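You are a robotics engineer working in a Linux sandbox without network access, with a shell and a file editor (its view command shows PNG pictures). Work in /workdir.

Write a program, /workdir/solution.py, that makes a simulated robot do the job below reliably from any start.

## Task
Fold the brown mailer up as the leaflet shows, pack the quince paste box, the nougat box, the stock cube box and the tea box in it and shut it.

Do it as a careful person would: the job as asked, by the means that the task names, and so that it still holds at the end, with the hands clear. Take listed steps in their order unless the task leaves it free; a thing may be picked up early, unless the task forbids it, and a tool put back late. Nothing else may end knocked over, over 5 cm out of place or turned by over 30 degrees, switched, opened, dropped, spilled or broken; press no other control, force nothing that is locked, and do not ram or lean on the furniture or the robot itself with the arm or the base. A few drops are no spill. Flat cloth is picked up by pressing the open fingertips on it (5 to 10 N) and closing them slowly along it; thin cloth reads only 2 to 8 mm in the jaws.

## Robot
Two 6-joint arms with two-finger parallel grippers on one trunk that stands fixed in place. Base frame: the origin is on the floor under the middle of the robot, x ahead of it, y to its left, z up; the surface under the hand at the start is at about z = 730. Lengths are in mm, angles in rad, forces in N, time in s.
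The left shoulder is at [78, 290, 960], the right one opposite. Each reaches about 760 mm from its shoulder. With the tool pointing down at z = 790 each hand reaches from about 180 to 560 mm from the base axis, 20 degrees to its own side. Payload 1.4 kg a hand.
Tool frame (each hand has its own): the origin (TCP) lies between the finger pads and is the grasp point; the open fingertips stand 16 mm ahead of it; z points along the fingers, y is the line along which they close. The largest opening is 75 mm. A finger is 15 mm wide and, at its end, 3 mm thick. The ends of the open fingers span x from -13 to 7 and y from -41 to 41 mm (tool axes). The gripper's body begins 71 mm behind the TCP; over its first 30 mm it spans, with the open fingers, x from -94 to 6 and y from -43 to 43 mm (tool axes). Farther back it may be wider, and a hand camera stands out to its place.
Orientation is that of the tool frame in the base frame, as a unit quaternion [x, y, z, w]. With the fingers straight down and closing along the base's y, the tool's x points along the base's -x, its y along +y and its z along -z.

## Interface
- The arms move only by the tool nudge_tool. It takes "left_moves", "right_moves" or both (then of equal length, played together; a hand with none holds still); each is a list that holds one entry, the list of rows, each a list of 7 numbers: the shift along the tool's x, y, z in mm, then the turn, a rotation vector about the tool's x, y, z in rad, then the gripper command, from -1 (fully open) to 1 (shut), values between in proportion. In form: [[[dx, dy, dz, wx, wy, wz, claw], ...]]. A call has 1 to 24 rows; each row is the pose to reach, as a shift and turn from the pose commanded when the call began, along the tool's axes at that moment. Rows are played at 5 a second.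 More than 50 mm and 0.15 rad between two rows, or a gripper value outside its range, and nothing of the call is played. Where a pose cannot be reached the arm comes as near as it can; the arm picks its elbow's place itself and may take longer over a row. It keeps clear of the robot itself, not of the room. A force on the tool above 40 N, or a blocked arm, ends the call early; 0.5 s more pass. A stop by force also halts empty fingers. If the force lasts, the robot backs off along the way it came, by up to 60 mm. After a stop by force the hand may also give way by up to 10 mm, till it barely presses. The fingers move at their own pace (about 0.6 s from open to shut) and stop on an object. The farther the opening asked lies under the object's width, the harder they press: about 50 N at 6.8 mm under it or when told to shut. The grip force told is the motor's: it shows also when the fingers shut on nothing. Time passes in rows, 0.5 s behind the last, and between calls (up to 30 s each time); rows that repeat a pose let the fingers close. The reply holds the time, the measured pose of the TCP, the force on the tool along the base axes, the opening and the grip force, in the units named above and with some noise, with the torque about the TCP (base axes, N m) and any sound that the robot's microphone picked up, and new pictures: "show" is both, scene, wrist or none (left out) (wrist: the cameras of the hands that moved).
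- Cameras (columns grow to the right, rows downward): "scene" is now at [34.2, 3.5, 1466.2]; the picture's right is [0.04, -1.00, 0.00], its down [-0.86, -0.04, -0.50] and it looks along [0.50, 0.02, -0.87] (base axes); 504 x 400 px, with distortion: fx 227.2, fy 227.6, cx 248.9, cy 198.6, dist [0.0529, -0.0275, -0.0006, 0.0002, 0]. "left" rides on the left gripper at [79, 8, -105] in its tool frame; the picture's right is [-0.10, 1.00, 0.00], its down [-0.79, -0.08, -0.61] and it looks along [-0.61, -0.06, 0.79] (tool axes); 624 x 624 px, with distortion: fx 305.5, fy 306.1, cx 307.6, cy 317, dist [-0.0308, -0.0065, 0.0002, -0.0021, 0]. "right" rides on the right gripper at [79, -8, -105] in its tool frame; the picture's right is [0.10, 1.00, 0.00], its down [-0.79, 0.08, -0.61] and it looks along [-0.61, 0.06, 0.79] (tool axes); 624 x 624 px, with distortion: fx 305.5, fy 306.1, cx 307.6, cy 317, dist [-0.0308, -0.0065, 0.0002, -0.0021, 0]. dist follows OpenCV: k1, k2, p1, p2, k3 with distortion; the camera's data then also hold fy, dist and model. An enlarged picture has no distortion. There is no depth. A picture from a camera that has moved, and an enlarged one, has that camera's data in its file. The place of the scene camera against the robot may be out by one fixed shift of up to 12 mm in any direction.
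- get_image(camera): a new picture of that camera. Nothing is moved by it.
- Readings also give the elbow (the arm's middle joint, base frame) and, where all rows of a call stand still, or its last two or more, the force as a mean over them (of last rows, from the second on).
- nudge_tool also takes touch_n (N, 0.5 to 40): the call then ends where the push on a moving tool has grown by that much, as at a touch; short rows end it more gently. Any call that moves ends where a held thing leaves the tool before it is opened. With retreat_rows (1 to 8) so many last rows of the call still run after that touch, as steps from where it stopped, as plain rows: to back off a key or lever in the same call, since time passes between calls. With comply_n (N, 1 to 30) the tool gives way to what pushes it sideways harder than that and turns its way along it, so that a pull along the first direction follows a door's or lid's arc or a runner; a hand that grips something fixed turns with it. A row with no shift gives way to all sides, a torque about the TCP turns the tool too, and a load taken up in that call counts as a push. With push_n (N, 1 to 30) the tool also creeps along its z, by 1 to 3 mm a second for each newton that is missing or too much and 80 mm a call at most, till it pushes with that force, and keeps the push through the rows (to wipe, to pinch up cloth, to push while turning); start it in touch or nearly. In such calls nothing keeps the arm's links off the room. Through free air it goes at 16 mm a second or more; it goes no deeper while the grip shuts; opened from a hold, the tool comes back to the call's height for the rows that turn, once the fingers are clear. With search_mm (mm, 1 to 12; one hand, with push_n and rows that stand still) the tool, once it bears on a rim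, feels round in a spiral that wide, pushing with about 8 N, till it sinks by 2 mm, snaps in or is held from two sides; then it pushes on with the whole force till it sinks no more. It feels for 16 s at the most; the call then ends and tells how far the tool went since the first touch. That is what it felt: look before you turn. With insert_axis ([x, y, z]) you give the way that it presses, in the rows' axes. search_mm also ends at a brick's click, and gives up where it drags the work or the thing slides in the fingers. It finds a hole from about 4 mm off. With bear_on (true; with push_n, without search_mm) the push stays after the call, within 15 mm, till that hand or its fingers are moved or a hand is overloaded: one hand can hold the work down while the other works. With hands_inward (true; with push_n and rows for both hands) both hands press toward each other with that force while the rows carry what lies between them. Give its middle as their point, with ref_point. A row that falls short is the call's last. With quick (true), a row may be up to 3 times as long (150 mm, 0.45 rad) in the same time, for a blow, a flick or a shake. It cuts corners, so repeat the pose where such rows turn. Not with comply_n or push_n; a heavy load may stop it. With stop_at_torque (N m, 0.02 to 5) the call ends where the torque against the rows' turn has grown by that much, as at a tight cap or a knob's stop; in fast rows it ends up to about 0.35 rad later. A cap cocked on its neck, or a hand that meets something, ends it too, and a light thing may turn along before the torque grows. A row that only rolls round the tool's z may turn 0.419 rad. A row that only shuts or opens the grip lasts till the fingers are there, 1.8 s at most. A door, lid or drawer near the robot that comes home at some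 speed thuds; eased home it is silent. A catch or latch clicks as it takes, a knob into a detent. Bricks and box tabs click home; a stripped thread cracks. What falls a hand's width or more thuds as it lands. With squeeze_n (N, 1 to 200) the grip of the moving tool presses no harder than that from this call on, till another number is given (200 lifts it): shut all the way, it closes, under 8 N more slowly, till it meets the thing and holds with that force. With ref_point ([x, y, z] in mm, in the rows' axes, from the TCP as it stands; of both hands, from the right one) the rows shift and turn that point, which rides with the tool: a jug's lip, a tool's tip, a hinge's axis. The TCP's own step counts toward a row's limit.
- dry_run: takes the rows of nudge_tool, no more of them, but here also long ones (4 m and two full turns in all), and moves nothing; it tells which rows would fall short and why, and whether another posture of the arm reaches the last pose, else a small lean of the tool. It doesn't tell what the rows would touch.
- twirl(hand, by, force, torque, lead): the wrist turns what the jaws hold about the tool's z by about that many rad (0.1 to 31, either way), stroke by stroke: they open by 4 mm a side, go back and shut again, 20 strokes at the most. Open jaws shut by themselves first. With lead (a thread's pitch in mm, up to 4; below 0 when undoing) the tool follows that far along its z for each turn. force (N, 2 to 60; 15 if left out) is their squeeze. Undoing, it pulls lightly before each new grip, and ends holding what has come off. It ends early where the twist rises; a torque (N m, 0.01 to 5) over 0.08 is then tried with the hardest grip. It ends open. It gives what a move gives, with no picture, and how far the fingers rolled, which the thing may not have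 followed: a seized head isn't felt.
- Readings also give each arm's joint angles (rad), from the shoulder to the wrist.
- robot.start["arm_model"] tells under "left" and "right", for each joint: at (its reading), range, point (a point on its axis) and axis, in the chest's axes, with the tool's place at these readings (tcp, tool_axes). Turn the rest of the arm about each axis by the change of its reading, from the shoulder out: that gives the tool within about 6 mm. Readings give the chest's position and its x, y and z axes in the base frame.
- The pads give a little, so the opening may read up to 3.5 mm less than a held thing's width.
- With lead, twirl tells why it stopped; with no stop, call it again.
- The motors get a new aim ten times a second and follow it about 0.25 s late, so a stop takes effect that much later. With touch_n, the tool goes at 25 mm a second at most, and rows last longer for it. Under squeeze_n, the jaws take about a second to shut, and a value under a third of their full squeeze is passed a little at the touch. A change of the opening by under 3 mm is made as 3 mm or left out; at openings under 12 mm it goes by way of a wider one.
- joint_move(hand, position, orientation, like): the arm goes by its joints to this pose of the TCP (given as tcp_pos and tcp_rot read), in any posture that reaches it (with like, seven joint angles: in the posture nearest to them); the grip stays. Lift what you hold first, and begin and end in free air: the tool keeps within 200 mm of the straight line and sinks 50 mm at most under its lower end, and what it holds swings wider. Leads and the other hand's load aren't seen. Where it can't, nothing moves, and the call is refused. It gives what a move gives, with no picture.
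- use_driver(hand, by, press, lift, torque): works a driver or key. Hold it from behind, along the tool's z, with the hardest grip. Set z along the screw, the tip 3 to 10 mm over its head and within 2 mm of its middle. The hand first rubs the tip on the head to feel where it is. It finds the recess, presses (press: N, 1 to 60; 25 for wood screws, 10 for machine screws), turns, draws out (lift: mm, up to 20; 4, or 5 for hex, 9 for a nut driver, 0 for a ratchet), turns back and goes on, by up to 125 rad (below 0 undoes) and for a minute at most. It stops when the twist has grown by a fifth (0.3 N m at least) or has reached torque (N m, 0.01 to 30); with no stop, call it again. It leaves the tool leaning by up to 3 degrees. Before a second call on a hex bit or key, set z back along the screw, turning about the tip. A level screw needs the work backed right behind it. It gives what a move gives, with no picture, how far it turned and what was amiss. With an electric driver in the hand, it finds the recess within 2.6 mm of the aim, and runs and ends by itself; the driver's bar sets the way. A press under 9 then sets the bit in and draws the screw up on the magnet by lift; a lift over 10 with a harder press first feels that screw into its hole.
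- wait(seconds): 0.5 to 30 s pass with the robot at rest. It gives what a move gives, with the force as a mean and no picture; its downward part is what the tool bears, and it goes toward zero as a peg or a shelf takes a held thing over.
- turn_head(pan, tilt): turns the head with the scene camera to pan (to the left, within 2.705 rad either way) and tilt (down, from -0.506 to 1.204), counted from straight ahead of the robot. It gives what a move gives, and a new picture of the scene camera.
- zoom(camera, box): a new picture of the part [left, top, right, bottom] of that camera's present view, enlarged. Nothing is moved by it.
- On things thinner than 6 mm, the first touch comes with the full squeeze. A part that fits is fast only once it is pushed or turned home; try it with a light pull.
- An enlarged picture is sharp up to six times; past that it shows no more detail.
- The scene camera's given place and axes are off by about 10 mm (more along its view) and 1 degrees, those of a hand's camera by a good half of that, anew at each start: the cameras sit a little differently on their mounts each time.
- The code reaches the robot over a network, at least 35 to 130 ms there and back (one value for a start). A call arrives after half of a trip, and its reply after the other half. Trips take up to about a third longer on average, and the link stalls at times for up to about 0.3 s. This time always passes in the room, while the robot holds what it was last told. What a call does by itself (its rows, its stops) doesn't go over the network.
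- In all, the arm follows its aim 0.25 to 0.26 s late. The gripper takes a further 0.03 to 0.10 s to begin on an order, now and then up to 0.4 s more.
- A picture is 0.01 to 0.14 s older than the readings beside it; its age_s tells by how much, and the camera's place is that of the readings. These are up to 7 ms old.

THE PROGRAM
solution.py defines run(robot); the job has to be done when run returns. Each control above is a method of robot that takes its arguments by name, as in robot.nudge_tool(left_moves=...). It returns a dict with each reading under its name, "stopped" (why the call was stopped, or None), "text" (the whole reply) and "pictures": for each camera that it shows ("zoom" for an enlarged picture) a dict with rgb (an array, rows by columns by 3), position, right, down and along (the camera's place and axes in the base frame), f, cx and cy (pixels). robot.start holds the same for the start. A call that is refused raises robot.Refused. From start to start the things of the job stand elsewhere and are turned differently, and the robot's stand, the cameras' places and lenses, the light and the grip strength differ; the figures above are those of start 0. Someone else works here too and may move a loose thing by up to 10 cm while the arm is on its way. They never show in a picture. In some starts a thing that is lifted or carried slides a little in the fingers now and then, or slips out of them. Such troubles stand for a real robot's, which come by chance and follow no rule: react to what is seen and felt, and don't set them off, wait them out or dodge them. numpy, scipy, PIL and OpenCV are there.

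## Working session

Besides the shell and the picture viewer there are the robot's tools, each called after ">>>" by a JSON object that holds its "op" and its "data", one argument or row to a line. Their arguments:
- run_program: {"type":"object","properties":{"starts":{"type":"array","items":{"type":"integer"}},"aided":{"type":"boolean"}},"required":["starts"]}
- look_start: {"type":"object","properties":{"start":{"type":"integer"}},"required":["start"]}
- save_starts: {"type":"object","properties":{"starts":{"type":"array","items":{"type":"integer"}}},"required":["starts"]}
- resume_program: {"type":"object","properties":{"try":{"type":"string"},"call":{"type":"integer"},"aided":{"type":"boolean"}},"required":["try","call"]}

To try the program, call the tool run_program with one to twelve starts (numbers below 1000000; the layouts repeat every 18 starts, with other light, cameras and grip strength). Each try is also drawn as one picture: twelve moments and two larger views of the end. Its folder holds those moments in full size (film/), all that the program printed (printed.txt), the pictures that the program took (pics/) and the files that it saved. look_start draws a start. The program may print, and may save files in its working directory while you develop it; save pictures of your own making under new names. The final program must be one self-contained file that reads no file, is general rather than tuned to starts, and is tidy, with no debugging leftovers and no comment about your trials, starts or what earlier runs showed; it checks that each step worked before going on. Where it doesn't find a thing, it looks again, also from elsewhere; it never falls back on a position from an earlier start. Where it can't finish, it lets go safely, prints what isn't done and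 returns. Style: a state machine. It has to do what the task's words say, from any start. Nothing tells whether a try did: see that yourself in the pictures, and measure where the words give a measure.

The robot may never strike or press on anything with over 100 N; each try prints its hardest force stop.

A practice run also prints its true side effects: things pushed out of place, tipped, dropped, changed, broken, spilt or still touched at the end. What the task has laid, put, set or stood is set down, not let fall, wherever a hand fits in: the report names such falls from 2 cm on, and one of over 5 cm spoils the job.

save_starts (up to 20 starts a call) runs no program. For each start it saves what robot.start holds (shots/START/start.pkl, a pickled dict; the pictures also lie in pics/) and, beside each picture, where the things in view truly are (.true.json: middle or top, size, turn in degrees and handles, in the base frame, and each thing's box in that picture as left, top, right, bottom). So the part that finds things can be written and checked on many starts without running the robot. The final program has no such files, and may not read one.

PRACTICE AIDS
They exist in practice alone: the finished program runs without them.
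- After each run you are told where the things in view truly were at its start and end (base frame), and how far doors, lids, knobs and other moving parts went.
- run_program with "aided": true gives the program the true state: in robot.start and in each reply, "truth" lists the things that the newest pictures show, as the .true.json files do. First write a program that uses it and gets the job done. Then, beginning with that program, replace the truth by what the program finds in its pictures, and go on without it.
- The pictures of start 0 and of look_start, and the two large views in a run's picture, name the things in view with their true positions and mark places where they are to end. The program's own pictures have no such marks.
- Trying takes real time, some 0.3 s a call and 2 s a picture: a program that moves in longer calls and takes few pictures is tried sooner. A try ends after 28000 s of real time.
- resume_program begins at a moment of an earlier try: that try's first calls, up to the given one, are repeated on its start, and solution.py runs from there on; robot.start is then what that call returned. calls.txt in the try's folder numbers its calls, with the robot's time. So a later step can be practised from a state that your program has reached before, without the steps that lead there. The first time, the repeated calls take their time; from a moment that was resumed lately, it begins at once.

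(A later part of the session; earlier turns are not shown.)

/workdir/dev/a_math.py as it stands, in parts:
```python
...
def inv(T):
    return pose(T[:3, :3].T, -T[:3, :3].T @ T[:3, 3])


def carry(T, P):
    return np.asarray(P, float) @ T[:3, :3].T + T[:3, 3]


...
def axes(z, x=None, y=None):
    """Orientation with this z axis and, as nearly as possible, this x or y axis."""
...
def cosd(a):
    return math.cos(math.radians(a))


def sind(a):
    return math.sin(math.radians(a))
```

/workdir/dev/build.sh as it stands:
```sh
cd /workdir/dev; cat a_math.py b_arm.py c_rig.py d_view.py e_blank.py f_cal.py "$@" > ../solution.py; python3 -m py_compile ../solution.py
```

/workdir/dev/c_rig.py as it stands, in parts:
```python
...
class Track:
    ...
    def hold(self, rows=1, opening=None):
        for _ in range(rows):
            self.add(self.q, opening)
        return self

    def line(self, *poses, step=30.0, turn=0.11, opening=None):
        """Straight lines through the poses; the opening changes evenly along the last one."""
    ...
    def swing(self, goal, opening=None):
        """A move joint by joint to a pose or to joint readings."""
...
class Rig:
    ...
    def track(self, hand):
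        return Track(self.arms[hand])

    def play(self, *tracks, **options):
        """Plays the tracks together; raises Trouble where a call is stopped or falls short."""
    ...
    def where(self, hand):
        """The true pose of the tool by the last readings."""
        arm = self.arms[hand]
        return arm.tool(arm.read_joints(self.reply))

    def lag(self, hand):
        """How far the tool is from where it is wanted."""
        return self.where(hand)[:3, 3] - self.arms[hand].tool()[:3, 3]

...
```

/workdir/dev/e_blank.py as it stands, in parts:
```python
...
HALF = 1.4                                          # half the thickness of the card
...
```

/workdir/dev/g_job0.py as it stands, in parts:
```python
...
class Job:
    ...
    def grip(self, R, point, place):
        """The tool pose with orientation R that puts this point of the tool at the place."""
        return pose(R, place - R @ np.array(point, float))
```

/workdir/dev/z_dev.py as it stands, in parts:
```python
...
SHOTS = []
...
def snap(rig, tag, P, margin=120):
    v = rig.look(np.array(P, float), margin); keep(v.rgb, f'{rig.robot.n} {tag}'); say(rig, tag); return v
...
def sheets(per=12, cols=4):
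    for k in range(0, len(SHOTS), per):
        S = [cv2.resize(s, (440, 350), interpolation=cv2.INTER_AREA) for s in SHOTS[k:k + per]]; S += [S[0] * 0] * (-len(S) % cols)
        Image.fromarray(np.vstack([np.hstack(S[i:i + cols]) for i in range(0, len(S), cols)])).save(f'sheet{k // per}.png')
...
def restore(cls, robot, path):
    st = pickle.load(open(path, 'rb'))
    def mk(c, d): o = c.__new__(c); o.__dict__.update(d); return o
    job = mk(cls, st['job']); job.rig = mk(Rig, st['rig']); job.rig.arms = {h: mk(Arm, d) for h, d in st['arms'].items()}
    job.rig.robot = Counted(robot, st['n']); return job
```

```bash
cd /workdir; cat dev/c_rig.py dev/d_view.py dev/g_job0.py dev/z_dev.py dev/x1.py
```

```text
# ---------------------------------------------------------------- both arms

class Trouble(Exception):
    """A step did not go as planned."""


def body_room(balls):
    """Clearance of the balls from the plate that carries the arms."""
    outside = np.c_[balls[:, 0] - 160, np.abs(balls[:, 2] - 842) - 12].clip(0)
    return (np.linalg.norm(outside, axis=1) - balls[:, 3]).min()


def room_between(a, b):
    return (np.linalg.norm(a[:, None, :3] - b[None, :, :3], axis=2) - a[:, None, 3] - b[None, :, 3]).min()


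class Track:
    """A motion of one hand under construction: rows of joint readings and finger openings."""

    def __init__(self, arm):
        self.arm, self.rows = arm, []
        self.q, self.opening = arm.q, arm.opening

    def add(self, q, opening=None):
        self.q, self.opening = q, self.opening if opening is None else opening
        self.rows.append((self.q, self.opening))
        return self

    def hold(self, rows=1, opening=None):
        for _ in range(rows):
            self.add(self.q, opening)
        return self

    def line(self, *poses, step=30.0, turn=0.11, opening=None):
        """Straight lines through the poses; the opening changes evenly along the last one."""
        for k, B in enumerate(poses):
            A, first = self.arm.tool(self.q), self.opening
            last = first if opening is None or k < len(poses) - 1 else opening
            distance, angle = gap(A, B)
            n = max(1, math.ceil(max(distance / step, angle / turn) - 1e-3))
            for i in range(1, n + 1):
                q, miss = self.arm.solve(blend(A, B, i / n), self.q)
                if miss > 3:
                    raise Trouble(f"the {self.arm.hand} hand cannot reach {B[:3, 3].round()}")
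                self.add(q, first + (last - first) * i / n)
        return self

    def swing(self, goal, opening=None):
        """A move joint by joint to a pose or to joint readings."""
        if np.shape(goal) == (4, 4):
            T = goal
            goal, miss = self.arm.solve(T)
            if miss > 3:
                raise Trouble(f"the {self.arm.hand} hand cannot reach {T[:3, 3].round()}")
        first = self.q
        tools = [self.arm.nominal(first + (goal - first) * t) for t in np.linspace(0, 1, 9)]
        pace = max(max(d / 38, a / 0.115) for d, a in (gap(A, B) for A, B in zip(tools, tools[1:])))
        n = max(1, math.ceil(8 * max(pace, np.abs(goal - first).max() / 8 / 0.2)))
        for i in range(1, n + 1):
            self.add(first + (goal - first) * i / n, opening)
        return self


class Rig:
    """Sends tracks to the robot, making up for joint friction, and takes pictures."""

    def __init__(self, robot):
        self.robot, self.reply = robot, robot.start
        self.arms = {hand: Arm(hand, robot.start) for hand in SIDE}
        self.scene = {k: v for k, v in robot.start["pictures"]["scene"].items() if k != "rgb"}
        self.size = robot.start["pictures"]["scene"]["rgb"].shape[1::-1]
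        self.eye = camera_pose(self.scene)

    def track(self, hand):
        return Track(self.arms[hand])

    def play(self, *tracks, **options):
        """Plays the tracks together; raises Trouble where a call is stopped or falls short."""
        tracks = [t for t in tracks if t.rows]
        length = max((len(t.rows) for t in tracks), default=0)
        for first in range(0, length, 24):
            last = min(first + 24, length)
            moves = {t.arm.hand + "_moves": [self.rows(t, first, last)] for t in tracks}
            extra = options if last == length else {k: v for k, v in options.items() if k != "show"}
            self.reply = self.robot.nudge_tool(**moves, **extra)
            if self.reply["stopped"] or "out of reach" in self.reply["text"]:
                for arm in self.arms.values():
                    self.take_over(arm)
                short = [line for line in self.reply["text"].split("\n") if "out of reach" in line]
                raise Trouble(f"a move was cut short: {self.reply['stopped'] or short[0]}")
        return self.reply

    @staticmethod
    def rows(track, first, last):
        arm, rows = track.arm, []
        back = inv(arm.aim)
        for i in range(first, last):
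            q, arm.opening = track.rows[min(i, len(track.rows) - 1)]
            arm.lead = np.clip(arm.lead + (q - arm.q) / (0.5 * FRICTION), -1, 1)
            arm.q, arm.aim = q, shifted(arm.nominal(q + FRICTION * arm.lead), arm.bias)
            D = back @ arm.aim
            rows.append([*D[:3, 3].tolist(), *log(D[:3, :3]).tolist(), 1 - arm.opening / 37.5])
        return rows

    def take_over(self, arm):
        """Goes on from where the arm reads to be."""
        arm.q, arm.aim = arm.read_joints(self.reply), read_pose(self.reply, arm.hand)
        arm.lead, arm.bias = np.zeros(6), np.zeros(3)

    def where(self, hand):
        """The true pose of the tool by the last readings."""
        arm = self.arms[hand]
        return arm.tool(arm.read_joints(self.reply))

    def lag(self, hand):
        """How far the tool is from where it is wanted."""
        return self.where(hand)[:3, 3] - self.arms[hand].tool()[:3, 3]

    def look(self, points, margin=20.0):
        """An enlarged scene picture that holds these points."""
        corners = np.concatenate([np.reshape(points, (-1, 3)) + d for d in np.r_[np.eye(3), -np.eye(3)] * margin])
        xy = project(self.scene, self.eye, corners)
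        size = np.array(self.size, float)
        half = size / 2 * np.clip((np.ptp(xy, axis=0) / size).max(), 1 / 6, 1)
        middle = np.clip((xy.min(0) + xy.max(0)) / 2, half, size - half)
        box = np.r_[middle - half, middle + half].round().astype(int).tolist()
        self.reply = self.robot.zoom(camera="scene", box=box)
        return View(self.reply["pictures"]["zoom"], self.eye)

    def hand_view(self, hand):
        """The picture of that hand's camera in the last reply."""
        arm = self.arms[hand]
        view = View(self.reply["pictures"][hand], self.where(hand) @ arm.lens)
        view.joints = arm.read_joints(self.reply)
        return view


# ---------------------------------------------------------------- pictures

TINTS = {"card": (0.20, 0.305), "quince paste box": (0.54, 0.13), "nougat box": (-0.16, -0.25),
         "stock cube box": (0.25, 1.0), "tea box": (-0.26, 0.32)}   # log red/green, log green/blue against the table


def project(lens, camera, P):
    X = (np.asarray(P, float) - camera[:3, 3]) @ camera[:3, :3]
    z = np.maximum(X[..., 2], 5)
    x, y = X[..., 0] / z, X[..., 1] / z
    if lens.get("dist") is not None:
        k1, k2, p1, p2, k3 = lens["dist"]
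        r = np.minimum(x * x + y * y, 2.5)
        g = 1 + r * (k1 + r * (k2 + r * k3))
        x, y = x * g + 2 * p1 * x * y + p2 * (r + 2 * x * x), y * g + p1 * (r + 2 * y * y) + 2 * p2 * x * y
    return np.stack([x * lens["f"] + lens["cx"], y * lens.get("fy", lens["f"]) + lens["cy"]], -1)


def sample(image, xy):
    return map_coordinates(image, [xy[..., 1], xy[..., 0]], order=1, mode="nearest")


class View:
    """A picture with the true pose of its camera."""

    def __init__(self, picture, camera):
        self.lens = {k: picture[k] for k in ("f", "fy", "cx", "cy", "dist") if k in picture}
        self.rgb, self.camera = picture["rgb"], camera
        self.height, self.width = self.rgb.shape[:2]
        smooth = cv2.GaussianBlur(self.rgb.astype("f4"), (0, 0), 0.7)
        self.grey, self.warmth = smooth.mean(2), smooth[..., 0] - smooth[..., 2]
        logs = np.log(smooth + 4)
        self.chroma = logs[..., :2] - logs[..., 1:]
        self.white = None

    def project(self, P, camera=None):
        return project(self.lens, self.camera if camera is None else camera, P)

    def inside(self, xy, border=3):
        x, y = xy[..., 0], xy[..., 1]
        return (x > border) & (x < self.width - 1 - border) & (y > border) & (y < self.height - 1 - border)

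    def balance(self):
        """The tint of the table: that of the commonest colourless, not too dark pixels."""
        if self.white is None:
            chroma = self.chroma[::3, ::3][self.grey[::3, ::3] > 0.6 * np.median(self.grey)]
            chroma = chroma[chroma.sum(1) < np.percentile(chroma.sum(1), 8) + 0.25]
            self.white = np.median(chroma, 0)
        return self.white

    def likeness(self, tint):
        """Per pixel, 1 for this tint and 0 for colourless or other tints."""
        tint, chroma = np.array(tint, "f4"), self.chroma - self.balance()
        size = np.linalg.norm(tint)
        along = chroma @ tint / size ** 2
        across = np.abs(chroma[..., 0] * tint[1] - chroma[..., 1] * tint[0]) / size
        return (np.clip((along - 0.35) / 0.3, 0, 1) * np.clip((2.1 - along) / 0.3, 0, 1)
                * np.clip((0.10 + 0.12 * size - across) / 0.05, 0, 1)).astype("f4")

    def from_above(self, image, x, y, z):
        """The image laid on a level plane; rows follow x and columns y."""
        X, Y = np.meshgrid(x, y, indexing="ij")
        xy = self.project(np.stack([X, Y, np.full(X.shape, z)], -1)).astype("f4")
        return cv2.remap(image, xy[..., 0], xy[..., 1], cv2.INTER_LINEAR)


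def tilted(azimuth, tilt, roll=0.0):
    """Tool leaning from straight down toward the azimuth (degrees), then rolled about its own z."""
    return rot(np.array([sind(azimuth), -cosd(azimuth), 0]) * math.radians(tilt)) @ DOWN @ rot([0, 0, math.radians(roll)])


class Job:
    def __init__(self, robot):
        self.rig = Rig(robot)
        self.base = None

    def park_pose(self, hand):
        return pose(DOWN, (290, 470 * SIDE[hand], 960))

    def park(self, *hands):
        self.rig.play(*[self.rig.track(h).swing(self.park_pose(h), 75) for h in hands or SIDE])

    def survey(self):
        rig = self.rig
        self.park()
        view = rig.look([(150, -650, TABLE), (150, 650, TABLE), (800, -650, TABLE), (800, 650, TABLE)])
        base, score = spot_blank(view)
        view = rig.look(carry(base, RIM), 40)
        rig.eye, self.base, share = settle_eye(view, base)
        print('blank', self.base[:3, 3], math.degrees(yaw_of(self.base)), score, share)

    def calibrate(self):
        rig = self.rig
        x, y = carry(self.base, (*BLANK_MIDDLE, 0))[:2]
        x = min(x, 440)
        for hand, s in SIDE.items():
            views = []
            for dx, dy, z, azimuth, tilt, roll in ((-120, 60, 900, 0, 0, 0), (-30, 170, 850, 0, 0, 85), (-70, 190, 810, -90, 50, 0),
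                                                   (-160, 40, 820, -20, 45, 70), (-60, -60, 830, -90, 15, -60),
                                                   (-140, 0, 820, 0, 35, -50), (-30, 60, 840, -150, 25, 10),
                                                   (-90, 20, 800, 0, 0, 20)):
                try:
                    track = rig.track(hand).swing(pose(tilted(s * azimuth, tilt, s * roll), (max(x + dx, 310), y + s * dy, z)))
                except Trouble as e:
                    print(e)
                    continue
                balls = [track.arm.balls(q, 75) for q, _ in track.rows]
                if min(body_room(b) for b in balls) < 25 or min((b[:, 2] - b[:, 3]).min() for b in balls) < TABLE + 35:
                    print('skip', dx, dy); continue
                rig.play(track.hold(2), show="wrist")
                views.append(rig.hand_view(hand))
                views[-1].base = self.base
                keep(views[-1].rgb, hand); print(rig.lag(hand), end='')
            self.park(hand)
            print(hand, calibrate(rig.arms[hand], views), [len(v.rim[0]) for v in views])

    def at(self, u, v, w):
        return carry(self.base, (u, v, w - HALF))

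    def way(self, u, v, w):
        return self.base[:3, :3] @ np.array([u, v, w], float)

    def grip(self, R, point, place):
        """The tool pose with orientation R that puts this point of the tool at the place."""
        return pose(R, place - R @ np.array(point, float))

# ================================================================ development harness
import pickle, time, os
from PIL import Image
np.set_printoptions(precision=1, suppress=True, linewidth=190)
SHORT = {'front wall':'front','back wall':'back','lid':'lid','tuck flap':'tuck'}
for _h in SIDE:
    SHORT.update({_h+' outer wall':_h+' outer',_h+' wall top':_h+' top',_h+' inner wall':_h+' inner',_h+' lid wing':_h+' wing',_h+' front ear':_h+' front ear',_h+' back ear':_h+' back ear'})
def abbr(n): return n.replace('left ','L').replace('right ','R').replace('front ear','fe').replace('back ear','be')
class Counted:
    def __init__(s, robot, n=0):
        s.r = robot; s.n = n; s.start = robot.start; s.Refused = robot.Refused; s.ang = {}; s.truth = {}
    def __getattr__(s, name):
        f = getattr(s.r, name)
        def g(**k):
            s.n += 1
            r = f(**k)
            ex = [l for l in r['text'].split('\n') if not l.startswith(('left_','right_','time','chest','head','left joints','right joints')) and l.strip() and name!='dry_run']
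            if ex and name not in ('zoom','get_image'): print('   <%d>'%s.n, ' | '.join(ex)[:300])
            return r
        return g
def truth(reply):
    th = {t['name']: t for t in reply.get('truth', [])}
    return th, {SHORT[n[13:]]: t['now'] for n, t in th.items() if 'now' in t}
def say(rig, tag=''):
    th, ang = truth(rig.reply); m = th.get('brown mailer', {})
    print(f'[{rig.robot.n}] {tag}', m.get('centre'), m.get('yaw'), m.get('tilt'), ' '.join(f'{abbr(n)}={a:.0f}' for n, a in sorted(ang.items()) if abs(a) > .6))
def sketch(view, im, base=None, ang={}, col=(0,255,255)):
    for n, T in panel_poses(base, ang).items():
        P = np.array(PANELS[n][3], float); P = np.c_[P, np.zeros(len(P))]
        cv2.polylines(im, [np.round(view.project(carry(T, P)) * 8).astype('i4')], True, col, 1, cv2.LINE_AA, 3)
SHOTS = []
def keep(im, tag):
    im = (255 * (im / 255.) ** .75).astype('u1'); cv2.putText(im, tag, (4, 16), 0, .55, (255, 255, 0), 2); SHOTS.append(cv2.resize(im, (int(400*im.shape[1]/im.shape[0]),400), interpolation=cv2.INTER_AREA))
def snap(rig, tag, P, margin=120):
    v = rig.look(np.array(P, float), margin); keep(v.rgb, f'{rig.robot.n} {tag}'); say(rig, tag); return v
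def wsnap(rig, hand, tag):
    rig.reply = rig.robot.get_image(camera=hand); keep(rig.reply['pictures'][hand]['rgb'][60:460,60:564], f'{rig.robot.n} {tag} {hand}'); say(rig, tag)
def sheets(per=12, cols=4):
    for k in range(0, len(SHOTS), per):
        S = [cv2.resize(s, (440, 350), interpolation=cv2.INTER_AREA) for s in SHOTS[k:k + per]]; S += [S[0] * 0] * (-len(S) % cols)
        Image.fromarray(np.vstack([np.hstack(S[i:i + cols]) for i in range(0, len(S), cols)])).save(f'sheet{k // per}.png')
def checkpoint(job, name):
    r = job.rig.robot; job.rig.robot = None; rep = job.rig.reply
    job.rig.reply = {k: v for k, v in rep.items() if k != 'pictures'}
    def plain(o): return dict(o.__dict__)
    st = dict(job=dict(plain(job), rig=None), rig=dict(plain(job.rig), arms=None), arms={h: plain(a) for h, a in job.rig.arms.items()}, n=r.n)
    pickle.dump(st, open(f'ck_{name}.pkl', 'wb')); job.rig.robot = r; job.rig.reply = rep; print(f'CHECKPOINT {name} call {r.n} t={rep["time"]}')
def restore(cls, robot, path):
    st = pickle.load(open(path, 'rb'))
    def mk(c, d): o = c.__new__(c); o.__dict__.update(d); return o
    job = mk(cls, st['job']); job.rig = mk(Rig, st['rig']); job.rig.arms = {h: mk(Arm, d) for h, d in st['arms'].items()}
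    job.rig.robot = Counted(robot, st['n']); return job
def run(robot):
    job = Job(Counted(robot)); rig = job.rig
    try:
        job.survey(); job.calibrate(); checkpoint(job, 'cal'); sheets(16); SHOTS.clear(); os.rename('sheet0.png', 'cal.png')
        print(os.getcwd(), os.path.exists('/workdir/runs/005_start11/out.pkl'))
        at, way = job.at, job.way
        R = axes(way(0.2, 0, -1), x=way(0, -1, 0))
        pin = lambda w: job.grip(R, (0, 0, 16), at(-30, 0, w))
        rig.play(rig.track('left').swing(pin(60), 0).line(pin(12), step=15).hold(2)); print(rig.lag('left'), rig.reply['left_contact_force'])
        rig.play(rig.track('left').line(pin(-6), step=4).hold(2)); print(rig.lag('left'), rig.reply['left_contact_force'])
        a = 40; W = 24
        R = axes(way(-cosd(a), 0, -sind(a)), x=way(0, -1, 0)); low = -np.sign(R[2, 1])
        tip = lambda u, w: job.grip(R, (0, low * (W / 2 + 2.5), 16), at(u, 0, w))
        def go(tag, *P, step=3):
            rig.play(rig.track('right').line(*[tip(*p) for p in P], step=step).hold(2))
            T = inv(job.base) @ rig.where('right'); print(tag, carry(T, (0, low * (W / 2 + 2.5), 16)) + [0, 0, HALF], rig.reply['right_contact_force'], rig.lag('left'))
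            snap(rig, tag, at(200, 0, 10), 60)
        rig.play(rig.track('right').swing(tip(235, 50), W))
        go('above', (232, 8), step=12)
        go('down', (232, -3))
        go('butt', (218, -3))
        go('push', (210, -3))
        go('up4', (210, 4))
        go('up10', (209, 10))
        go('up20', (205, 20))
        go('in', (195, 25))
        go('up', (175, 55), step=6)
    finally:
        sheets()
```

```bash
cd /workdir; cat dev/e_blank.py dev/f_cal.py; ls runs/008_start11
```

```text
# ---------------------------------------------------------------- the mailer

HALF = 1.4                                          # half the thickness of the card


def mirror(points, u=1, v=1):
    return [(a * u, b * v) for a, b in points]


def make_panels():
    """name: (parent, point on the crease, crease axis, outline), with u to the right and v toward the lid."""
    ear = [(95, 59.5), (143.5, 59.5), (147.2, 63.2), (147.2, 95.2), (122.3, 109.3), (95, 110.8)]
    wing = [(87.5, 116.5), (95.5, 117.8), (103.3, 121.5), (109.8, 126.8), (119.5, 137.4), (127.5, 149),
            (135.2, 163.6), (135.2, 200.5), (87.5, 216.8)]
    tuck = [(82.5, 223.3), (82.5, 253), (81.2, 260.5), (75.2, 269), (68.4, 273), (60, 274.6)]
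    front = [(95, -56.5), (95, -112.9), (10.8, -112.9), (8.8, -106.8), (4, -102.5)]
    outer = [(98.2, 56.5), (104, 57.9), (155.4, 57.9)]
    top = [(155.4, 53.6), (162.2, 53.6)]
    inner = [(162.2, 53.6), (217, 50.6), (217, 40.3), (219.9, 38), (219.9, 20.5), (217, 18.3)]
    panels = {
        "base": (None, None, None, [(-98.2, -56.5), (98.2, -56.5), (98.2, 56.5), (-98.2, 56.5)]),
        "front": ("base", (0, -56.5), (-1, 0), front + mirror(front, -1)[::-1]),
        "back": ("base", (0, 56.5), (1, 0), [(-95, 56.5), (95, 56.5), (95, 113.8), (-95, 113.8)]),
        "lid": ("back", (0, 113.8), (1, 0), [(-87.5, 113.8), (87.5, 113.8), (87.5, 223.3), (-87.5, 223.3)]),
        "tuck": ("lid", (0, 223.3), (1, 0), tuck + mirror(tuck, -1)[::-1])}
    for hand, side in SIDE.items():
        s = -side
        panels[hand + " front ear"] = ("front", (95 * s, 0), (0, -s), mirror(ear, s, -1))
        panels[hand + " back ear"] = ("back", (95 * s, 0), (0, -s), mirror(ear, s))
        panels[hand + " wing"] = ("lid", (87.1 * s, 0), (0, -s), mirror(wing, s))
        parent = "base"
        for name, half in ((" outer", outer), (" top", top), (" inner", inner)):
            panels[hand + name] = (parent, (half[0][0] * s, 0), (0, -s), mirror(half, s) + mirror(half, s, -1)[::-1])
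            parent = hand + name
    return panels


PANELS = make_panels()


def panel_poses(base, angles):
    """For each panel, the transform from the flat blank to the room; angles in degrees."""
    poses = {"base": base}
    for name, (parent, point, axis, _) in PANELS.items():
        if parent:
            fold = hinge(np.r_[point, 0.0], np.r_[axis, 0.0], math.radians(angles.get(name, 0)))
            poses[name] = poses[parent] @ fold
    return poses


def blank_mask(points_per_mm, centre, size, yaw=0.0):
    """The flat blank turned by yaw about a point of it that lies mid-picture; rows follow x."""
    mask = np.zeros((size, size), "u1")
    for _, _, _, outline in PANELS.values():
        xy = (np.array(outline) - centre) @ rot([0, 0, yaw])[:2, :2].T * points_per_mm + size // 2
        cv2.fillPoly(mask, [xy[:, ::-1].round().astype("i4")], 1)
    return mask


def make_rim():
    """Points on the flat blank's rim, with their outward directions."""
    mask, points, normals = blank_mask(4, (0, 0), 2400), [], []
    for _, _, _, outline in PANELS.values():
        for a, b in zip(np.array(outline, float), np.roll(outline, -1, 0)):
            length = np.linalg.norm(b - a)
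            if length < 5:
                continue
            t, count = (b - a) / length, int(length / 4)
            for n in (np.array([t[1], -t[0]]), np.array([-t[1], t[0]])):
                for f in (np.arange(count) + 0.5) / count:
                    p = a + t * (1.5 + f * (length - 3))
                    card = [mask[tuple(((p + n * d) * 4 + 1200).astype(int))] for d in (-1, 1, 2, 4, 6, 8)]
                    if card[0] and not any(card[1:]):
                        points.append([*p, HALF])
                        normals.append([*n, 0])
    return np.array(points), np.array(normals)


RIM, RIM_OUT = make_rim()
BLANK_MIDDLE = np.array([0.0, 60.0])


def find_rim(view, camera, base, reach):
    """Where the flat blank's rim shows within reach pixels of its expected place."""
    P, N = carry(base, RIM), RIM_OUT @ base[:3, :3].T
    at = view.project(P, camera)
    t = view.project(P + np.cross(N, UP), camera) - at
    n = np.c_[t[:, 1], -t[:, 0]] / (np.linalg.norm(t, axis=1)[:, None] + 1e-9)
    n *= np.sign(((view.project(P + N, camera) - at) * n).sum(1))[:, None]
    s = np.arange(-reach - 3, reach + 3.01, 0.5)
    profile = sample(view.warmth, at[:, None] + s[None, :, None] * n[:, None])
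    fall, s = profile[:, :-4] - profile[:, 4:], s[2:-2]
    k = np.argmax((fall * (1 - 0.3 * (s / (reach + 2)) ** 2))[:, 4:-4], 1) + 4
    i, around = np.arange(len(at)), np.arange(-4, 5)
    weight = np.clip(fall[i[:, None], k[:, None] + around] - 0.4 * fall[i, k][:, None], 1e-6, None)
    edge = at + (s[k] + (weight * around * 0.5).sum(1) / weight.sum(1))[:, None] * n
    card, beside = sample(view.grey, edge - 3 * n), sample(view.grey, edge + 3 * n)
    good = view.inside(edge) & (fall[i, k] > 0.1 * card + 3) & (beside > 0.55 * card)
    good &= (P - camera[:3, 3]) @ camera[:3, 2] > 20
    return RIM[good], edge[good], n[good]


def rim_misses(view, camera, base, rim):
    points, edge, n = rim
    return ((view.project(carry(base, points), camera) - edge) * n).sum(1)


def fit_rim(view, model, spread, reaches):
    """Fits model(x) -> (camera, base) to the rim; x is expected within spread of zero. Gives x and the rim found."""
    x = np.zeros(len(spread))
    for reach in reaches:
        rim = find_rim(view, *model(x), reach)
        if len(rim[0]) < 25:
            return x, tuple(part[:0] for part in rim)
        x = least_squares(lambda x: np.r_[rim_misses(view, *model(x), rim), x / spread * reach / 8], x,
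                          loss="cauchy", f_scale=reach / 6, x_scale=spread).x
    good = np.abs(rim_misses(view, *model(x), rim)) < 1
    return x, tuple(part[good] for part in rim)


def spot_blank(view):
    """The rough pose of the flat blank, searched for over the whole table, and how well it matches."""
    x, y = np.arange(-200, 1100, 5.0), np.arange(-900, 900, 5.0)
    card = view.from_above(view.likeness(TINTS["card"]), x, y, TABLE + 2 * HALF)
    best = (-1e9,)
    for yaw in np.radians(np.arange(0, 360, 4)):
        mask = blank_mask(0.2, BLANK_MIDDLE, 111, yaw)
        pattern = (2.0 * mask - cv2.dilate(mask, np.ones((11, 11), "u1"))).astype("f4")
        _, score, _, (j, i) = cv2.minMaxLoc(cv2.matchTemplate(card, pattern, cv2.TM_CCORR))
        best = max(best, (score / mask.sum(), x[i + 55], y[j + 55], yaw))
    return flat_pose(*best[1:], TABLE + HALF) @ pose(None, (*-BLANK_MIDDLE, 0)), best[0]


def moved(base, x):
    return base @ flat_pose(*x, 0)


def fit_blank(view, base, reaches=(14, 8, 4, 3)):
    """The exact pose of the flat blank near this one, and the share of its rim that was seen there."""
    x, rim = fit_rim(view, lambda x: (view.camera, moved(base, x)), np.array([30, 30, 0.2]), reaches)
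    return moved(base, x), len(rim[0]) / len(RIM)


# ---------------------------------------------------------------- calibration on the flat blank

ERROR_SPREAD = np.r_[15, 15, 8, np.radians([0.7, 1.2, 1.2]), np.radians([1.5, 1.5, 3, 1.5]),
                     2, 2, 2, np.radians([0.7, 0.7, 2.5]), 5, 5, 9, np.radians([0.5, 0.5, 0.5])]
OPEN_TIPS = np.array([[5.0, -38.8, 16.0], [5.0, 38.8, 16.0]])


def settle_eye(view, base):
    """The scene camera's pose and the blank's that agree with the picture and with the table's height."""
    spread = np.r_[8, 8, 14, np.radians([0.8, 0.8, 0.8]), 60, 60, 0.5]
    x, rim = fit_rim(view, lambda x: (view.camera @ twist(x[:6]), moved(base, x[6:])), spread, (16, 10, 6, 4, 3, 3))
    return view.camera @ twist(x[:6]), moved(base, x[6:]), len(rim[0]) / len(RIM)


def find_tips(arm, views):
    """The pixels of the two open fingertips, which stay dark in all of a hand's pictures."""
    brightest = np.max([v.grey for v in views], 0)
    tips = []
    for guess in project(views[0].lens, arm.mount, OPEN_TIPS):
        x, y = (guess - 25).round().astype(int)
        window = cv2.resize(brightest[y:y + 50, x:x + 50], None, fx=4, fy=4, interpolation=cv2.INTER_CUBIC)
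        dark = np.percentile(window, 5)
        _, labels, stats, _ = cv2.connectedComponentsWithStats((window < dark + 0.35 * (np.median(window) - dark)).astype("u1"))
        rows, columns = np.nonzero(labels == 1 + np.argmax(stats[1:, cv2.CC_STAT_AREA]))
        top = rows < rows.min() + 8
        tips.append(np.array([x, y]) + (np.array([columns[top].mean(), rows.min()]) + 0.5) / 4 - 0.5)
    return np.array(tips)


def calibrate(arm, views):
    """Fits the arm's errors to hand pictures of the flat blank; each view has its joints and the blank's pose."""
    tips, used = find_tips(arm, views), []

    def misses(x):
        arm.set_errors(x)
        parts = [rim_misses(v, arm.tool(v.joints) @ arm.lens, v.base, v.rim) * 6 / math.sqrt(len(v.rim[0])) for v in used]
        tip_miss = project(views[0].lens, arm.lens, OPEN_TIPS) - tips
        return np.concatenate([*parts, tip_miss.ravel() * 3, x / ERROR_SPREAD])

    spread = np.r_[15, 15, 15, 0.06, 0.06, 0.06]
    for _ in range(2):
        for view in views:
            if view in used:
                continue
            camera = arm.tool(view.joints) @ arm.lens
            reaches = (20, 12, 8, 4, 3) if len(used) > 1 else (50, 35, 25, 15, 8, 4, 3)
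            view.rim = fit_rim(view, lambda x: (camera @ twist(x), view.base), spread, reaches)[1]
            if len(view.rim[0]) > 90:
                used.append(view)
                arm.set_errors(least_squares(misses, arm.errors, x_scale=ERROR_SPREAD, max_nfev=6).x)
    worst = max((np.std(rim_misses(v, arm.tool(v.joints) @ arm.lens, v.base, v.rim)) for v in used), default=9)
    return len(used), worst

cal.png
calls.txt
ck_cal.pkl
film
film.png
pics
printed.txt
sheet0.png
solution.py
```

View /workdir/runs/008_start11/sheet0.png

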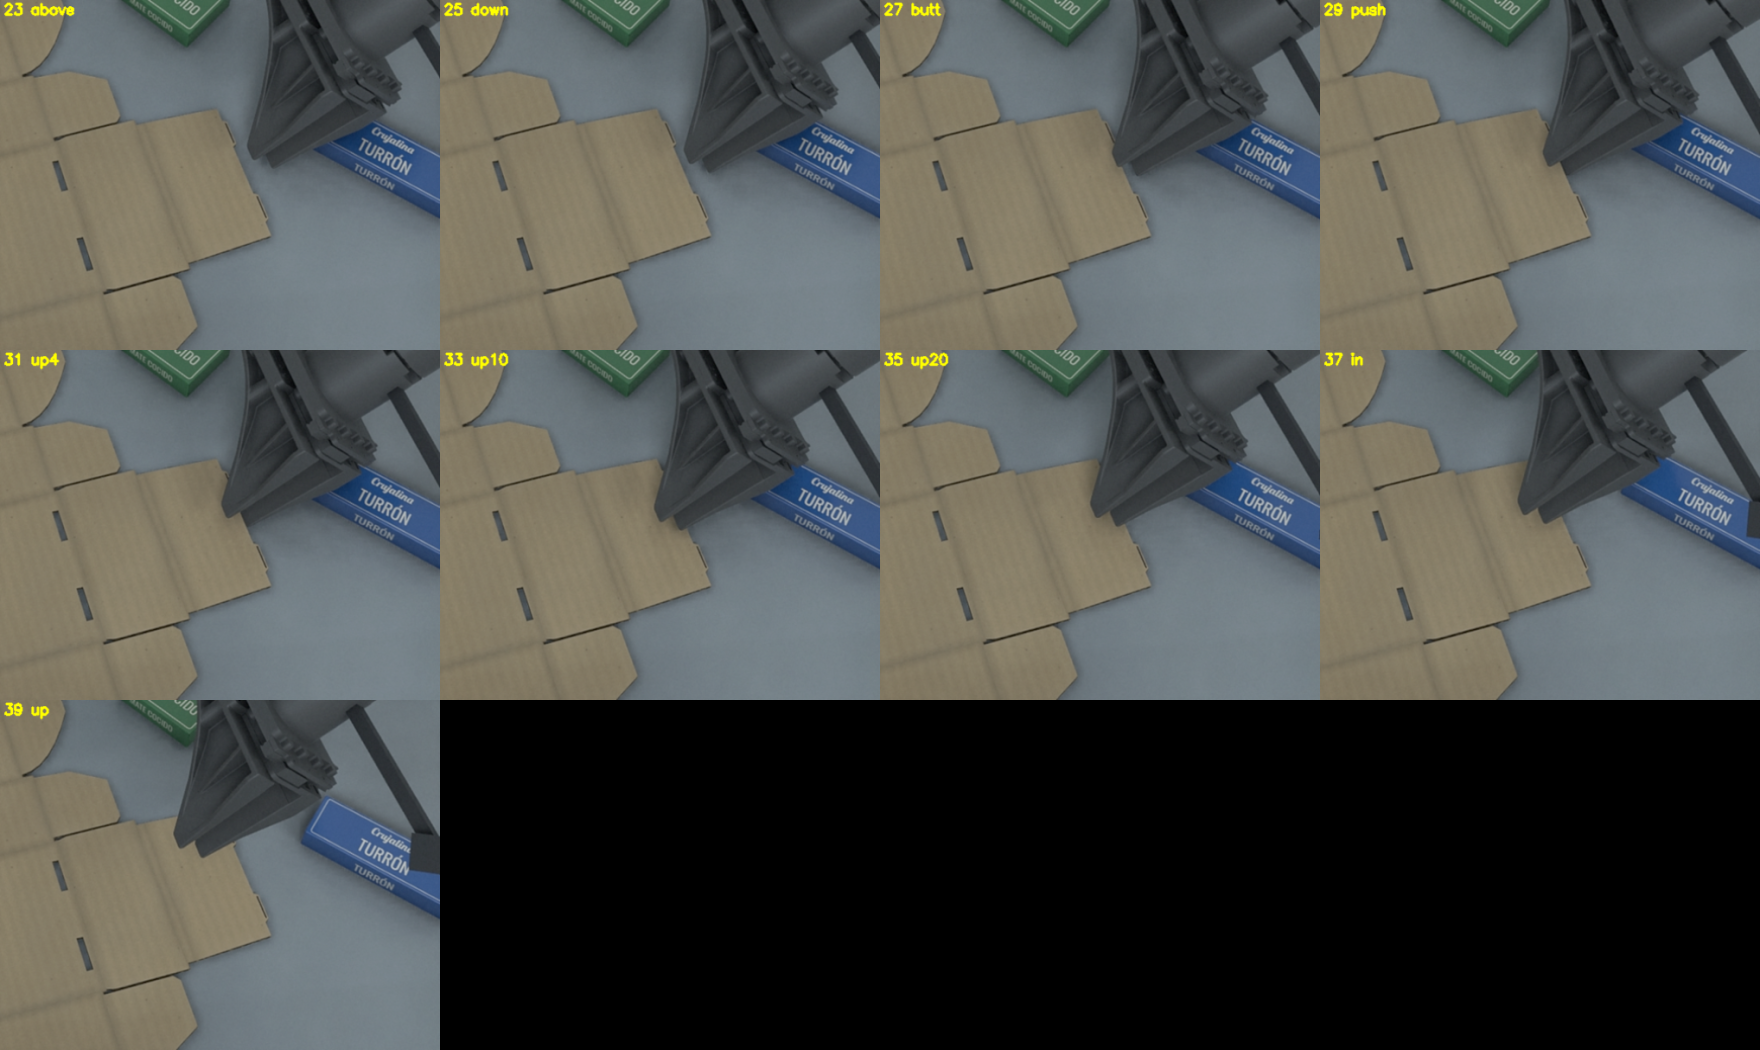

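```bash
cd /workdir; cat dev/x2.py; cat runs/008_start11/printed.txt | tail -40; ls start0/pics
```

```text
def dry(rig, hand, *Ts):
    arm = rig.arms[hand]; rows = []
    for T in Ts:
        D = inv(arm.aim) @ T; rows.append([*D[:3, 3].tolist(), *log(D[:3, :3]).tolist(), 1 - arm.opening / 37.5])
    r = rig.robot.dry_run(**{hand + '_moves': [rows]})
    return [l for l in r['text'].split('\n') if not l.startswith(('left_','right_','time','chest','head','left joints','right joints'))]
def run(robot):
    job = Job(Counted(robot)); rig = job.rig
    job.park()
    for y in (100, 250):
      for z in (750, 770, 790, 810, 830, 860):
        print(y, z, dry(rig, 'left', pose(DOWN, (350, y, z)), pose(DOWN, (150, y, z))))
    for z in (760, 830, 900):
        R = tilted(0, 0, 90)
        print('roll', z, dry(rig, 'left', pose(R, (350, 100, z)), pose(R, (150, 100, z))))
    rig.play(rig.track('right').swing(pose(DOWN, (380, -60, 800)), 0)); rig.play(rig.track('left').hold(4, 0))
    for x in (380, 300, 460):
        print('hands', x, dry(rig, 'left', pose(DOWN, (x, 250, 800)), pose(DOWN, (x, -60, 800))))
    for t in (20, 40):
        R = tilted(-90, t); print('tilt', t, dry(rig, 'left', pose(R, (380, 200, 800)), pose(R, (380, -100, 800))))
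    r = robot.joint_move(hand='left', position=[330, 150, 880], orientation=[0, 1, 0, 0]); print(r['time'], r['left_tcp_pos'], r['left_tcp_rot'])
    for k in range(3):
      for d in (1, -1):
        r = robot.nudge_tool(left_moves=[[[10*d, 10*d, 10*d, .05*d, .05*d, .05*d, 1], [0]*6+[1]]]); print(r['left_tcp_pos'], r['left_tcp_rot'])
blank [395.1  10.5 731.4] -80.60846340096317 0.9573684772607781 0.9596774193548387
[-1.3  0.8 -1.3][0.3 0.1 1.2][-0.9 -0.1 -2.4]skip -160 40
[-1.  -1.   0.7][-0.7  0.9 -2. ][ 4.4 -1.8  1.3][-0.4 -0.  -1.1]left (7, np.float64(0.80854676002568)) [281, 206, 340, 210, 235, 224, 227]
[-1.3 -0.  -0.6][ 0.6 -0.3 -1.1][-1.2  0.  -2.1]skip -160 40
[-0.2 -0.2  0.3][-0.9 -0.7 -0.1]the right hand cannot reach [410. -40. 840.]
[-0.7  0.2  0.2]right (6, np.float64(0.6122444557627451)) [289, 258, 321, 212, 249, 184]
CHECKPOINT cal call 18 t=56.6
/workdir/runs/008_start11 True
[-2.9 -1.2  0.2] [-0.6, 0.4, 2.4]
[-3.7 -1.3  9.8] [-1.9, 1.4, 5.5]
above [234.2  -0.8   7.1] [-0.3, -0.2, 0.3] [-3.8 -1.5  9.8]
[23] above [392.0, 9.0, 731.0] -80.0 0 
down [231.9  -1.6   3.1] [-1.6, 0.1, 3.1] [-3.8 -1.5  9.8]
[25] down [392.0, 9.0, 731.0] -80.0 0 
butt [223.3  -0.9   2. ] [2.3, -3.5, 1.7] [-3.8 -1.5  9.7]
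[27] butt [392.0, 9.0, 731.0] -80.0 0 
push [217.2   1.    1.9] [1.8, -3.7, 3.0] [-3.8 -1.6  9.7]
[29] push [392.0, 9.0, 731.0] -80.0 0 
up4 [215.8   0.1   2.5] [2.6, -2.8, -0.4] [-3.9 -1.6  9.7]
[31] up4 [392.0, 9.0, 731.0] -80.0 0 
up10 [209.4  -3.1   7.5] [2.5, 0.5, -1.9] [-3.9 -1.6  9.8]
[33] up10 [392.0, 9.0, 731.0] -80.0 0 
up20 [205.1  -4.1  16.5] [1.2, -0.9, -0.7] [-3.9 -1.7  9.7]
[35] up20 [392.0, 9.0, 731.0] -80.0 0 
in [196.1  -2.7  22.1] [1.6, -1.1, -0.8] [-3.9 -1.7  9.7]
[37] in [392.0, 9.0, 731.0] -80.0 0 
up [176.3  -2.7  52.4] [2.9, -0.6, -1.2] [-3.9 -1.7  9.7]
[39] up [392.0, 9.0, 731.0] -80.0 0 
000_left.json
000_left.png
000_right.json
000_right.png
000_scene.json
000_scene.png
```

View /workdir/start0/pics/000_scene.png

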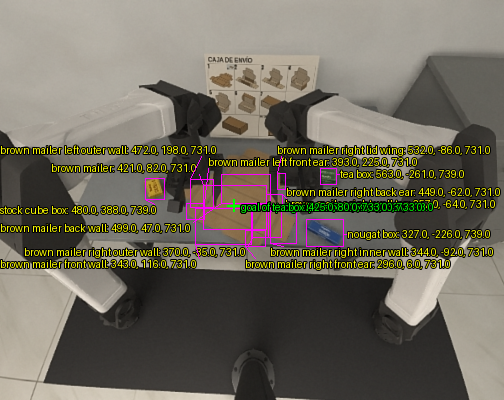

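```bash
cd /workdir/dev; cat > x3.py <<'EOF'
def run(robot):
    job = restore(Job, robot, '/workdir/runs/008_start11/ck_cal.pkl'); rig = job.rig
    try:
        at, way = job.at, job.way
        R = axes(way(0.2, 0, -1), x=way(0, -1, 0))
        pin = lambda w: job.grip(R, (0, 0, 16), at(-30, 0, w))
        rig.play(rig.track('left').swing(pin(60), 0).line(pin(12), step=15).hold(2))
        rig.play(rig.track('left').line(pin(-16), step=4).hold(2)); print(rig.lag('left'), rig.reply['left_contact_force'])
        first = True
        for a, W, press, push in ((75, 60, 6, 10), (60, 40, 6, 10), (45, 30, 8, 18), (75, 60, 6, 18), (32, 30, 10, 20)):
            print('=====', a, W, press, push)
            R = axes(way(-cosd(a), 0, -sind(a)), x=way(0, -1, 0)); low = -np.sign(R[2, 1])
            tip = lambda u, w: job.grip(R, (0, low * (W / 2), 16), at(u, 0, w))
            def go(tag, *P, step=3, pic=False):
                rig.play(rig.track('right').line(*[tip(*p) for p in P], step=step).hold(2))
                T = inv(job.base) @ rig.where('right'); print(tag, carry(T, (0, low * (W / 2), 16)) + [0, 0, HALF], rig.reply['right_contact_force'], rig.lag('left'), end=' ')
                snap(rig, f'{a} {tag}', at(200, 0, 10), 50)
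                if not pic: SHOTS.pop()
            rig.play(rig.track('right').swing(tip(230, 40), W))
            go('above', (226, 8), step=12)
            go('down', (226, -press))
            go('push', (217 - push, -press), pic=True)
            go('up3', (217 - push, 3))
            go('up8', (217 - push, 8))
            go('up16', (217 - push, 16), pic=True)
            go('out', (235, 20), step=6)
    finally:
        sheets()
EOF
sh build.sh g_job0.py z_dev.py x3.py
```

```text
(no output)
```

>>> {"op": "resume_program", "data": {
  "try": "008_start11",
  "call": 18,
  "aided": true
}}

```text
start 11: the program ran to its end; ended at 143 s after 77 calls; force stops 0; side effects: ob box is still touched; picture: runs/009_start11/film.png
truly, at the start (base frame, mm): brown mailer middle [392.0, 9.0, 731.0], turned -80.0 degrees; quince paste box middle [584.0, 423.0, 739.0], turned 153.0 degrees; brown mailer inside top [396.0, 10.0, 733.0], turned -80.0 degrees; nougat box middle [426.0, -305.0, 739.0], turned -129.0 degrees; stock cube box middle [591.0, 259.0, 739.0], turned -99.0 degrees; tea box middle [580.0, -180.0, 739.0], turned -139.0 degrees; brown mailer left inner wall middle [360.0, 197.0, 731.0], turned to 0.0 degrees (shut 90.0, open 0.0); brown mailer left wall top middle [365.0, 166.0, 731.0], turned to 0.0 degrees (shut 90.0, open 0.0); brown mailer left outer wall middle [370.0, 135.0, 731.0], turned to -0.0 degrees (shut 90.0, open 0.0); brown mailer left front ear middle [289.0, 113.0, 731.0], turned to -0.0 degrees (shut 90.0, open 0.0); brown mailer left back ear middle [454.0, 142.0, 731.0], turned to 0.0 degrees (shut 90.0, open 0.0); brown mailer right front ear middle [330.0, -123.0, 731.0], turned to -0.0 degrees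 (shut 90.0, open 0.0); brown mailer front wall middle [309.0, -5.0, 731.0], turned to 0.0 degrees (shut 90.0, open 0.0); brown mailer right outer wall middle [414.0, -116.0, 731.0], turned to -0.0 degrees (shut 90.0, open 0.0); brown mailer left lid wing middle [541.0, 145.0, 731.0], turned to 0.0 degrees (shut 90.0, open 0.0); brown mailer right wall top middle [419.0, -147.0, 731.0], turned to 0.0 degrees (shut 90.0, open 0.0)
truly, at the end (base frame, mm): brown mailer middle [392.0, 9.0, 731.0], turned -80.0 degrees; quince paste box middle [584.0, 423.0, 739.0], turned 153.0 degrees; brown mailer inside top [396.0, 10.0, 733.0], turned -80.0 degrees; nougat box middle [427.0, -298.0, 739.0], turned -128.0 degrees; stock cube box middle [591.0, 259.0, 739.0], turned -99.0 degrees; tea box middle [580.0, -180.0, 739.0], turned -139.0 degrees; brown mailer right inner wall middle [425.0, -179.0, 732.0], turned to 0.1 degrees (shut 90.0, open 0.0); brown mailer front wall middle [309.0, -6.0, 732.0], turned to 0.0 degrees (shut 90.0, open 0.0); brown mailer right wall top middle [419.0, -148.0, 732.0], turned to -0.1 degrees (shut 90.0, open 0.0); brown mailer back wall middle [476.0, 23.0, 731.0], turned to 0.0 degrees (shut 90.0, open 0.0); brown mailer left outer wall middle [371.0, 134.0, 731.0], turned to 0.0 degrees (shut 90.0, open 0.0); brown mailer right outer wall middle [414.0, -116.0, 732.0], turned to 0.0 degrees (shut 90.0, open 0.0); brown mailer left front ear middle [289.0, 113.0, 732.0], turned to 0.0 degrees (shut 90.0, open 0.0); brown mailer left back ear middle [454.0, 141.0, 731.0], turned to 0.0 degrees (shut 90.0, open 0.0); brown mailer left wall top middle [365.0, 165.0, 732.0], turned to -0.0 degrees (shut 90.0, open 0.0); brown mailer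 right front ear middle [330.0, -123.0, 732.0], turned to 0.0 degrees (shut 90.0, open 0.0)
truly, parts that move: brown mailer left inner wall turns from 90 (shut) to 0 (open) degrees: 0 at the start, 0 to 0 on the way, -0 at the end; brown mailer left wall top turns from 90 (shut) to 0 (open) degrees: 0 at the start, 0 to 0 on the way, -0 at the end; brown mailer left outer wall turns from 90 (shut) to 0 (open) degrees: -0 at the start, -0 to -0 on the way, 0 at the end; brown mailer left front ear turns from 90 (shut) to 0 (open) degrees: -0 at the start, -0 to -0 on the way, 0 at the end; brown mailer left back ear turns from 90 (shut) to 0 (open) degrees: 0 at the start, 0 to 0 on the way, 0 at the end; brown mailer right front ear turns from 90 (shut) to 0 (open) degrees: -0 at the start, -0 to -0 on the way, 0 at the end; brown mailer front wall turns from 90 (shut) to 0 (open) degrees: 0 at the start, 0 to 0 on the way, 0 at the end; brown mailer right outer wall turns from 90 (shut) to 0 (open) degrees: -0 at the start, -0 to 6.2 on the way, 0 at the end
392.0, 9.0, 731.0] -80.0 0 Rinner=1 Rtop=1
===== 45 30 8 18
above [227.   -1.8   8.3] [-0.2, -0.3, 0.6] [-4.2 -3.  18.9] [53] 45 above [392.0, 9.0, 731.0] -80.0 0 Rinner=1 Rtop=1
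down [226.5  -2.9   2.8] [-2.6, -1.2, 5.6] [-4.2 -3.  18.9] [55] 45 down [392.0, 9.0, 731.0] -80.0 0 Rinner=1 Rtop=1
push [209.6   4.7   3.2] [2.9, -5.1, 5.9] [-4.1 -3.  18.9] [57] 45 push [392.0, 9.0, 731.0] -80.0 0 Rinner=1 Router=2 Rtop=1
up3 [206.6   3.2   4.1] [4.1, -4.2, 0.6] [-4.1 -2.9 18.9] [59] 45 up3 [392.0, 9.0, 731.0] -80.0 0 Rinner=1 Router=3 Rtop=2
up8 [205.9   2.1   5. ] [3.2, -1.1, -0.6] [-4.2 -2.9 18.9] [61] 45 up8 [392.0, 9.0, 731.0] -80.0 0 Rinner=2 Router=4 Rtop=2
up16 [204.6   1.1  12.5] [3.0, -1.3, -2.1] [-4.1 -3.  18.9] [63] 45 up16 [392.0, 9.0, 731.0] -80.0 0 Rinner=3 Router=6 Rtop=3
out [235.5   0.2  21.2] [-2.8, 1.7, 0.8] [-4.1 -3.  18.9] [65] 45 out [392.0, 9.0, 731.0] -80.0 0 Rinner=1 Rtop=1
===== 75 60 6 18
above [226.3   0.5   7. ] [0.5, -0.2, 2.2] [-4.1 -3.  18.9] [68] 75 above [392.0, 9.0, 731.0] -80.0 0 Rinner=1 Rtop=1
down [226.3  -0.5   1.5] [-0.2, -0.9, 5.3] [-4.  -3.  18.9] [70] 75 down [392.0, 9.0, 731.0] -80.0 0 Rinner=1 Rtop=1
push [223.5  -0.5   1.1] [0.6, -5.7, 6.7] [-4.  -3.  18.9] [72] 75 push [392.0, 9.0, 731.0] -80.0 0 Rinner=1 Rtop=1
up3 [212.9  -1.4   2.6] [0.2, -2.4, -0.8] [-4.  -3.  18.9] [74] 75 up3 [392.0, 9.0, 731.0] -80.0 0 Rinner=1 Rtop=1
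up8 [212.8  -1.5   4.3] [1.3, -2.3, -1.7] [-4.  -3.  18.9] [76] 75 up8 [392.0, 9.0, 731.0] -80.0 0 Rinner=1 Rtop=1
up16 [212.6  -1.4  11.1] [0.5, -2.0, -1.5] [-4.  -3.  18.9] [78] 75 up16 [392.0, 9.0, 731.0] -80.0 0 Rinner=1 Router=4 Rtop=2
out [237.3  -1.7  18.9] [0.3, 0.6, -0.9] [-4.  -3.1 18.9] [80] 75 out [392.0, 9.0, 731.0] -80.0 0 Rinner=1 Rtop=1
===== 32 30 10 20
above [226.8  -0.8   9.7] [-1.5, 0.5, 1.3] [-4.  -3.1 18.9] [83] 32 above [392.0, 9.0, 731.0] -80.0 0 Rinner=1 Rtop=1
down [223.5   0.1   9. ] [-2.2, 0.1, 6.2] [-3.8 -2.9 19.1] [85] 32 down [392.0, 9.0, 731.0] -80.0 0 Rinner=1 Rtop=1
push [199.7   1.8   6.1] [2.0, -3.5, 3.0] [-3.8 -2.9 19.1] [87] 32 push [392.0, 9.0, 731.0] -80.0 0 
up3 [195.9  -0.9   7.4] [3.3, -1.2, -0.4] [-3.8 -3.  19.1] [89] 32 up3 [392.0, 9.0, 731.0] -80.0 0 
up8 [195.   -3.5   7.7] [2.4, -0.6, -1.6] [-3.8 -3.  19.1] [91] 32 up8 [392.0, 9.0, 731.0] -80.0 0 
up16 [194.1  -3.   15.3] [2.9, -0.2, -1.8] [-3.8 -3.  19.1] [93] 32 up16 [392.0, 9.0, 731.0] -80.0 0 
out [235.5  -1.   21.7] [-1.8, 1.1, 0.6] [-3.8 -3.  19.1] [95] 32 out [392.0, 9.0, 731.0] -80.0 0
```

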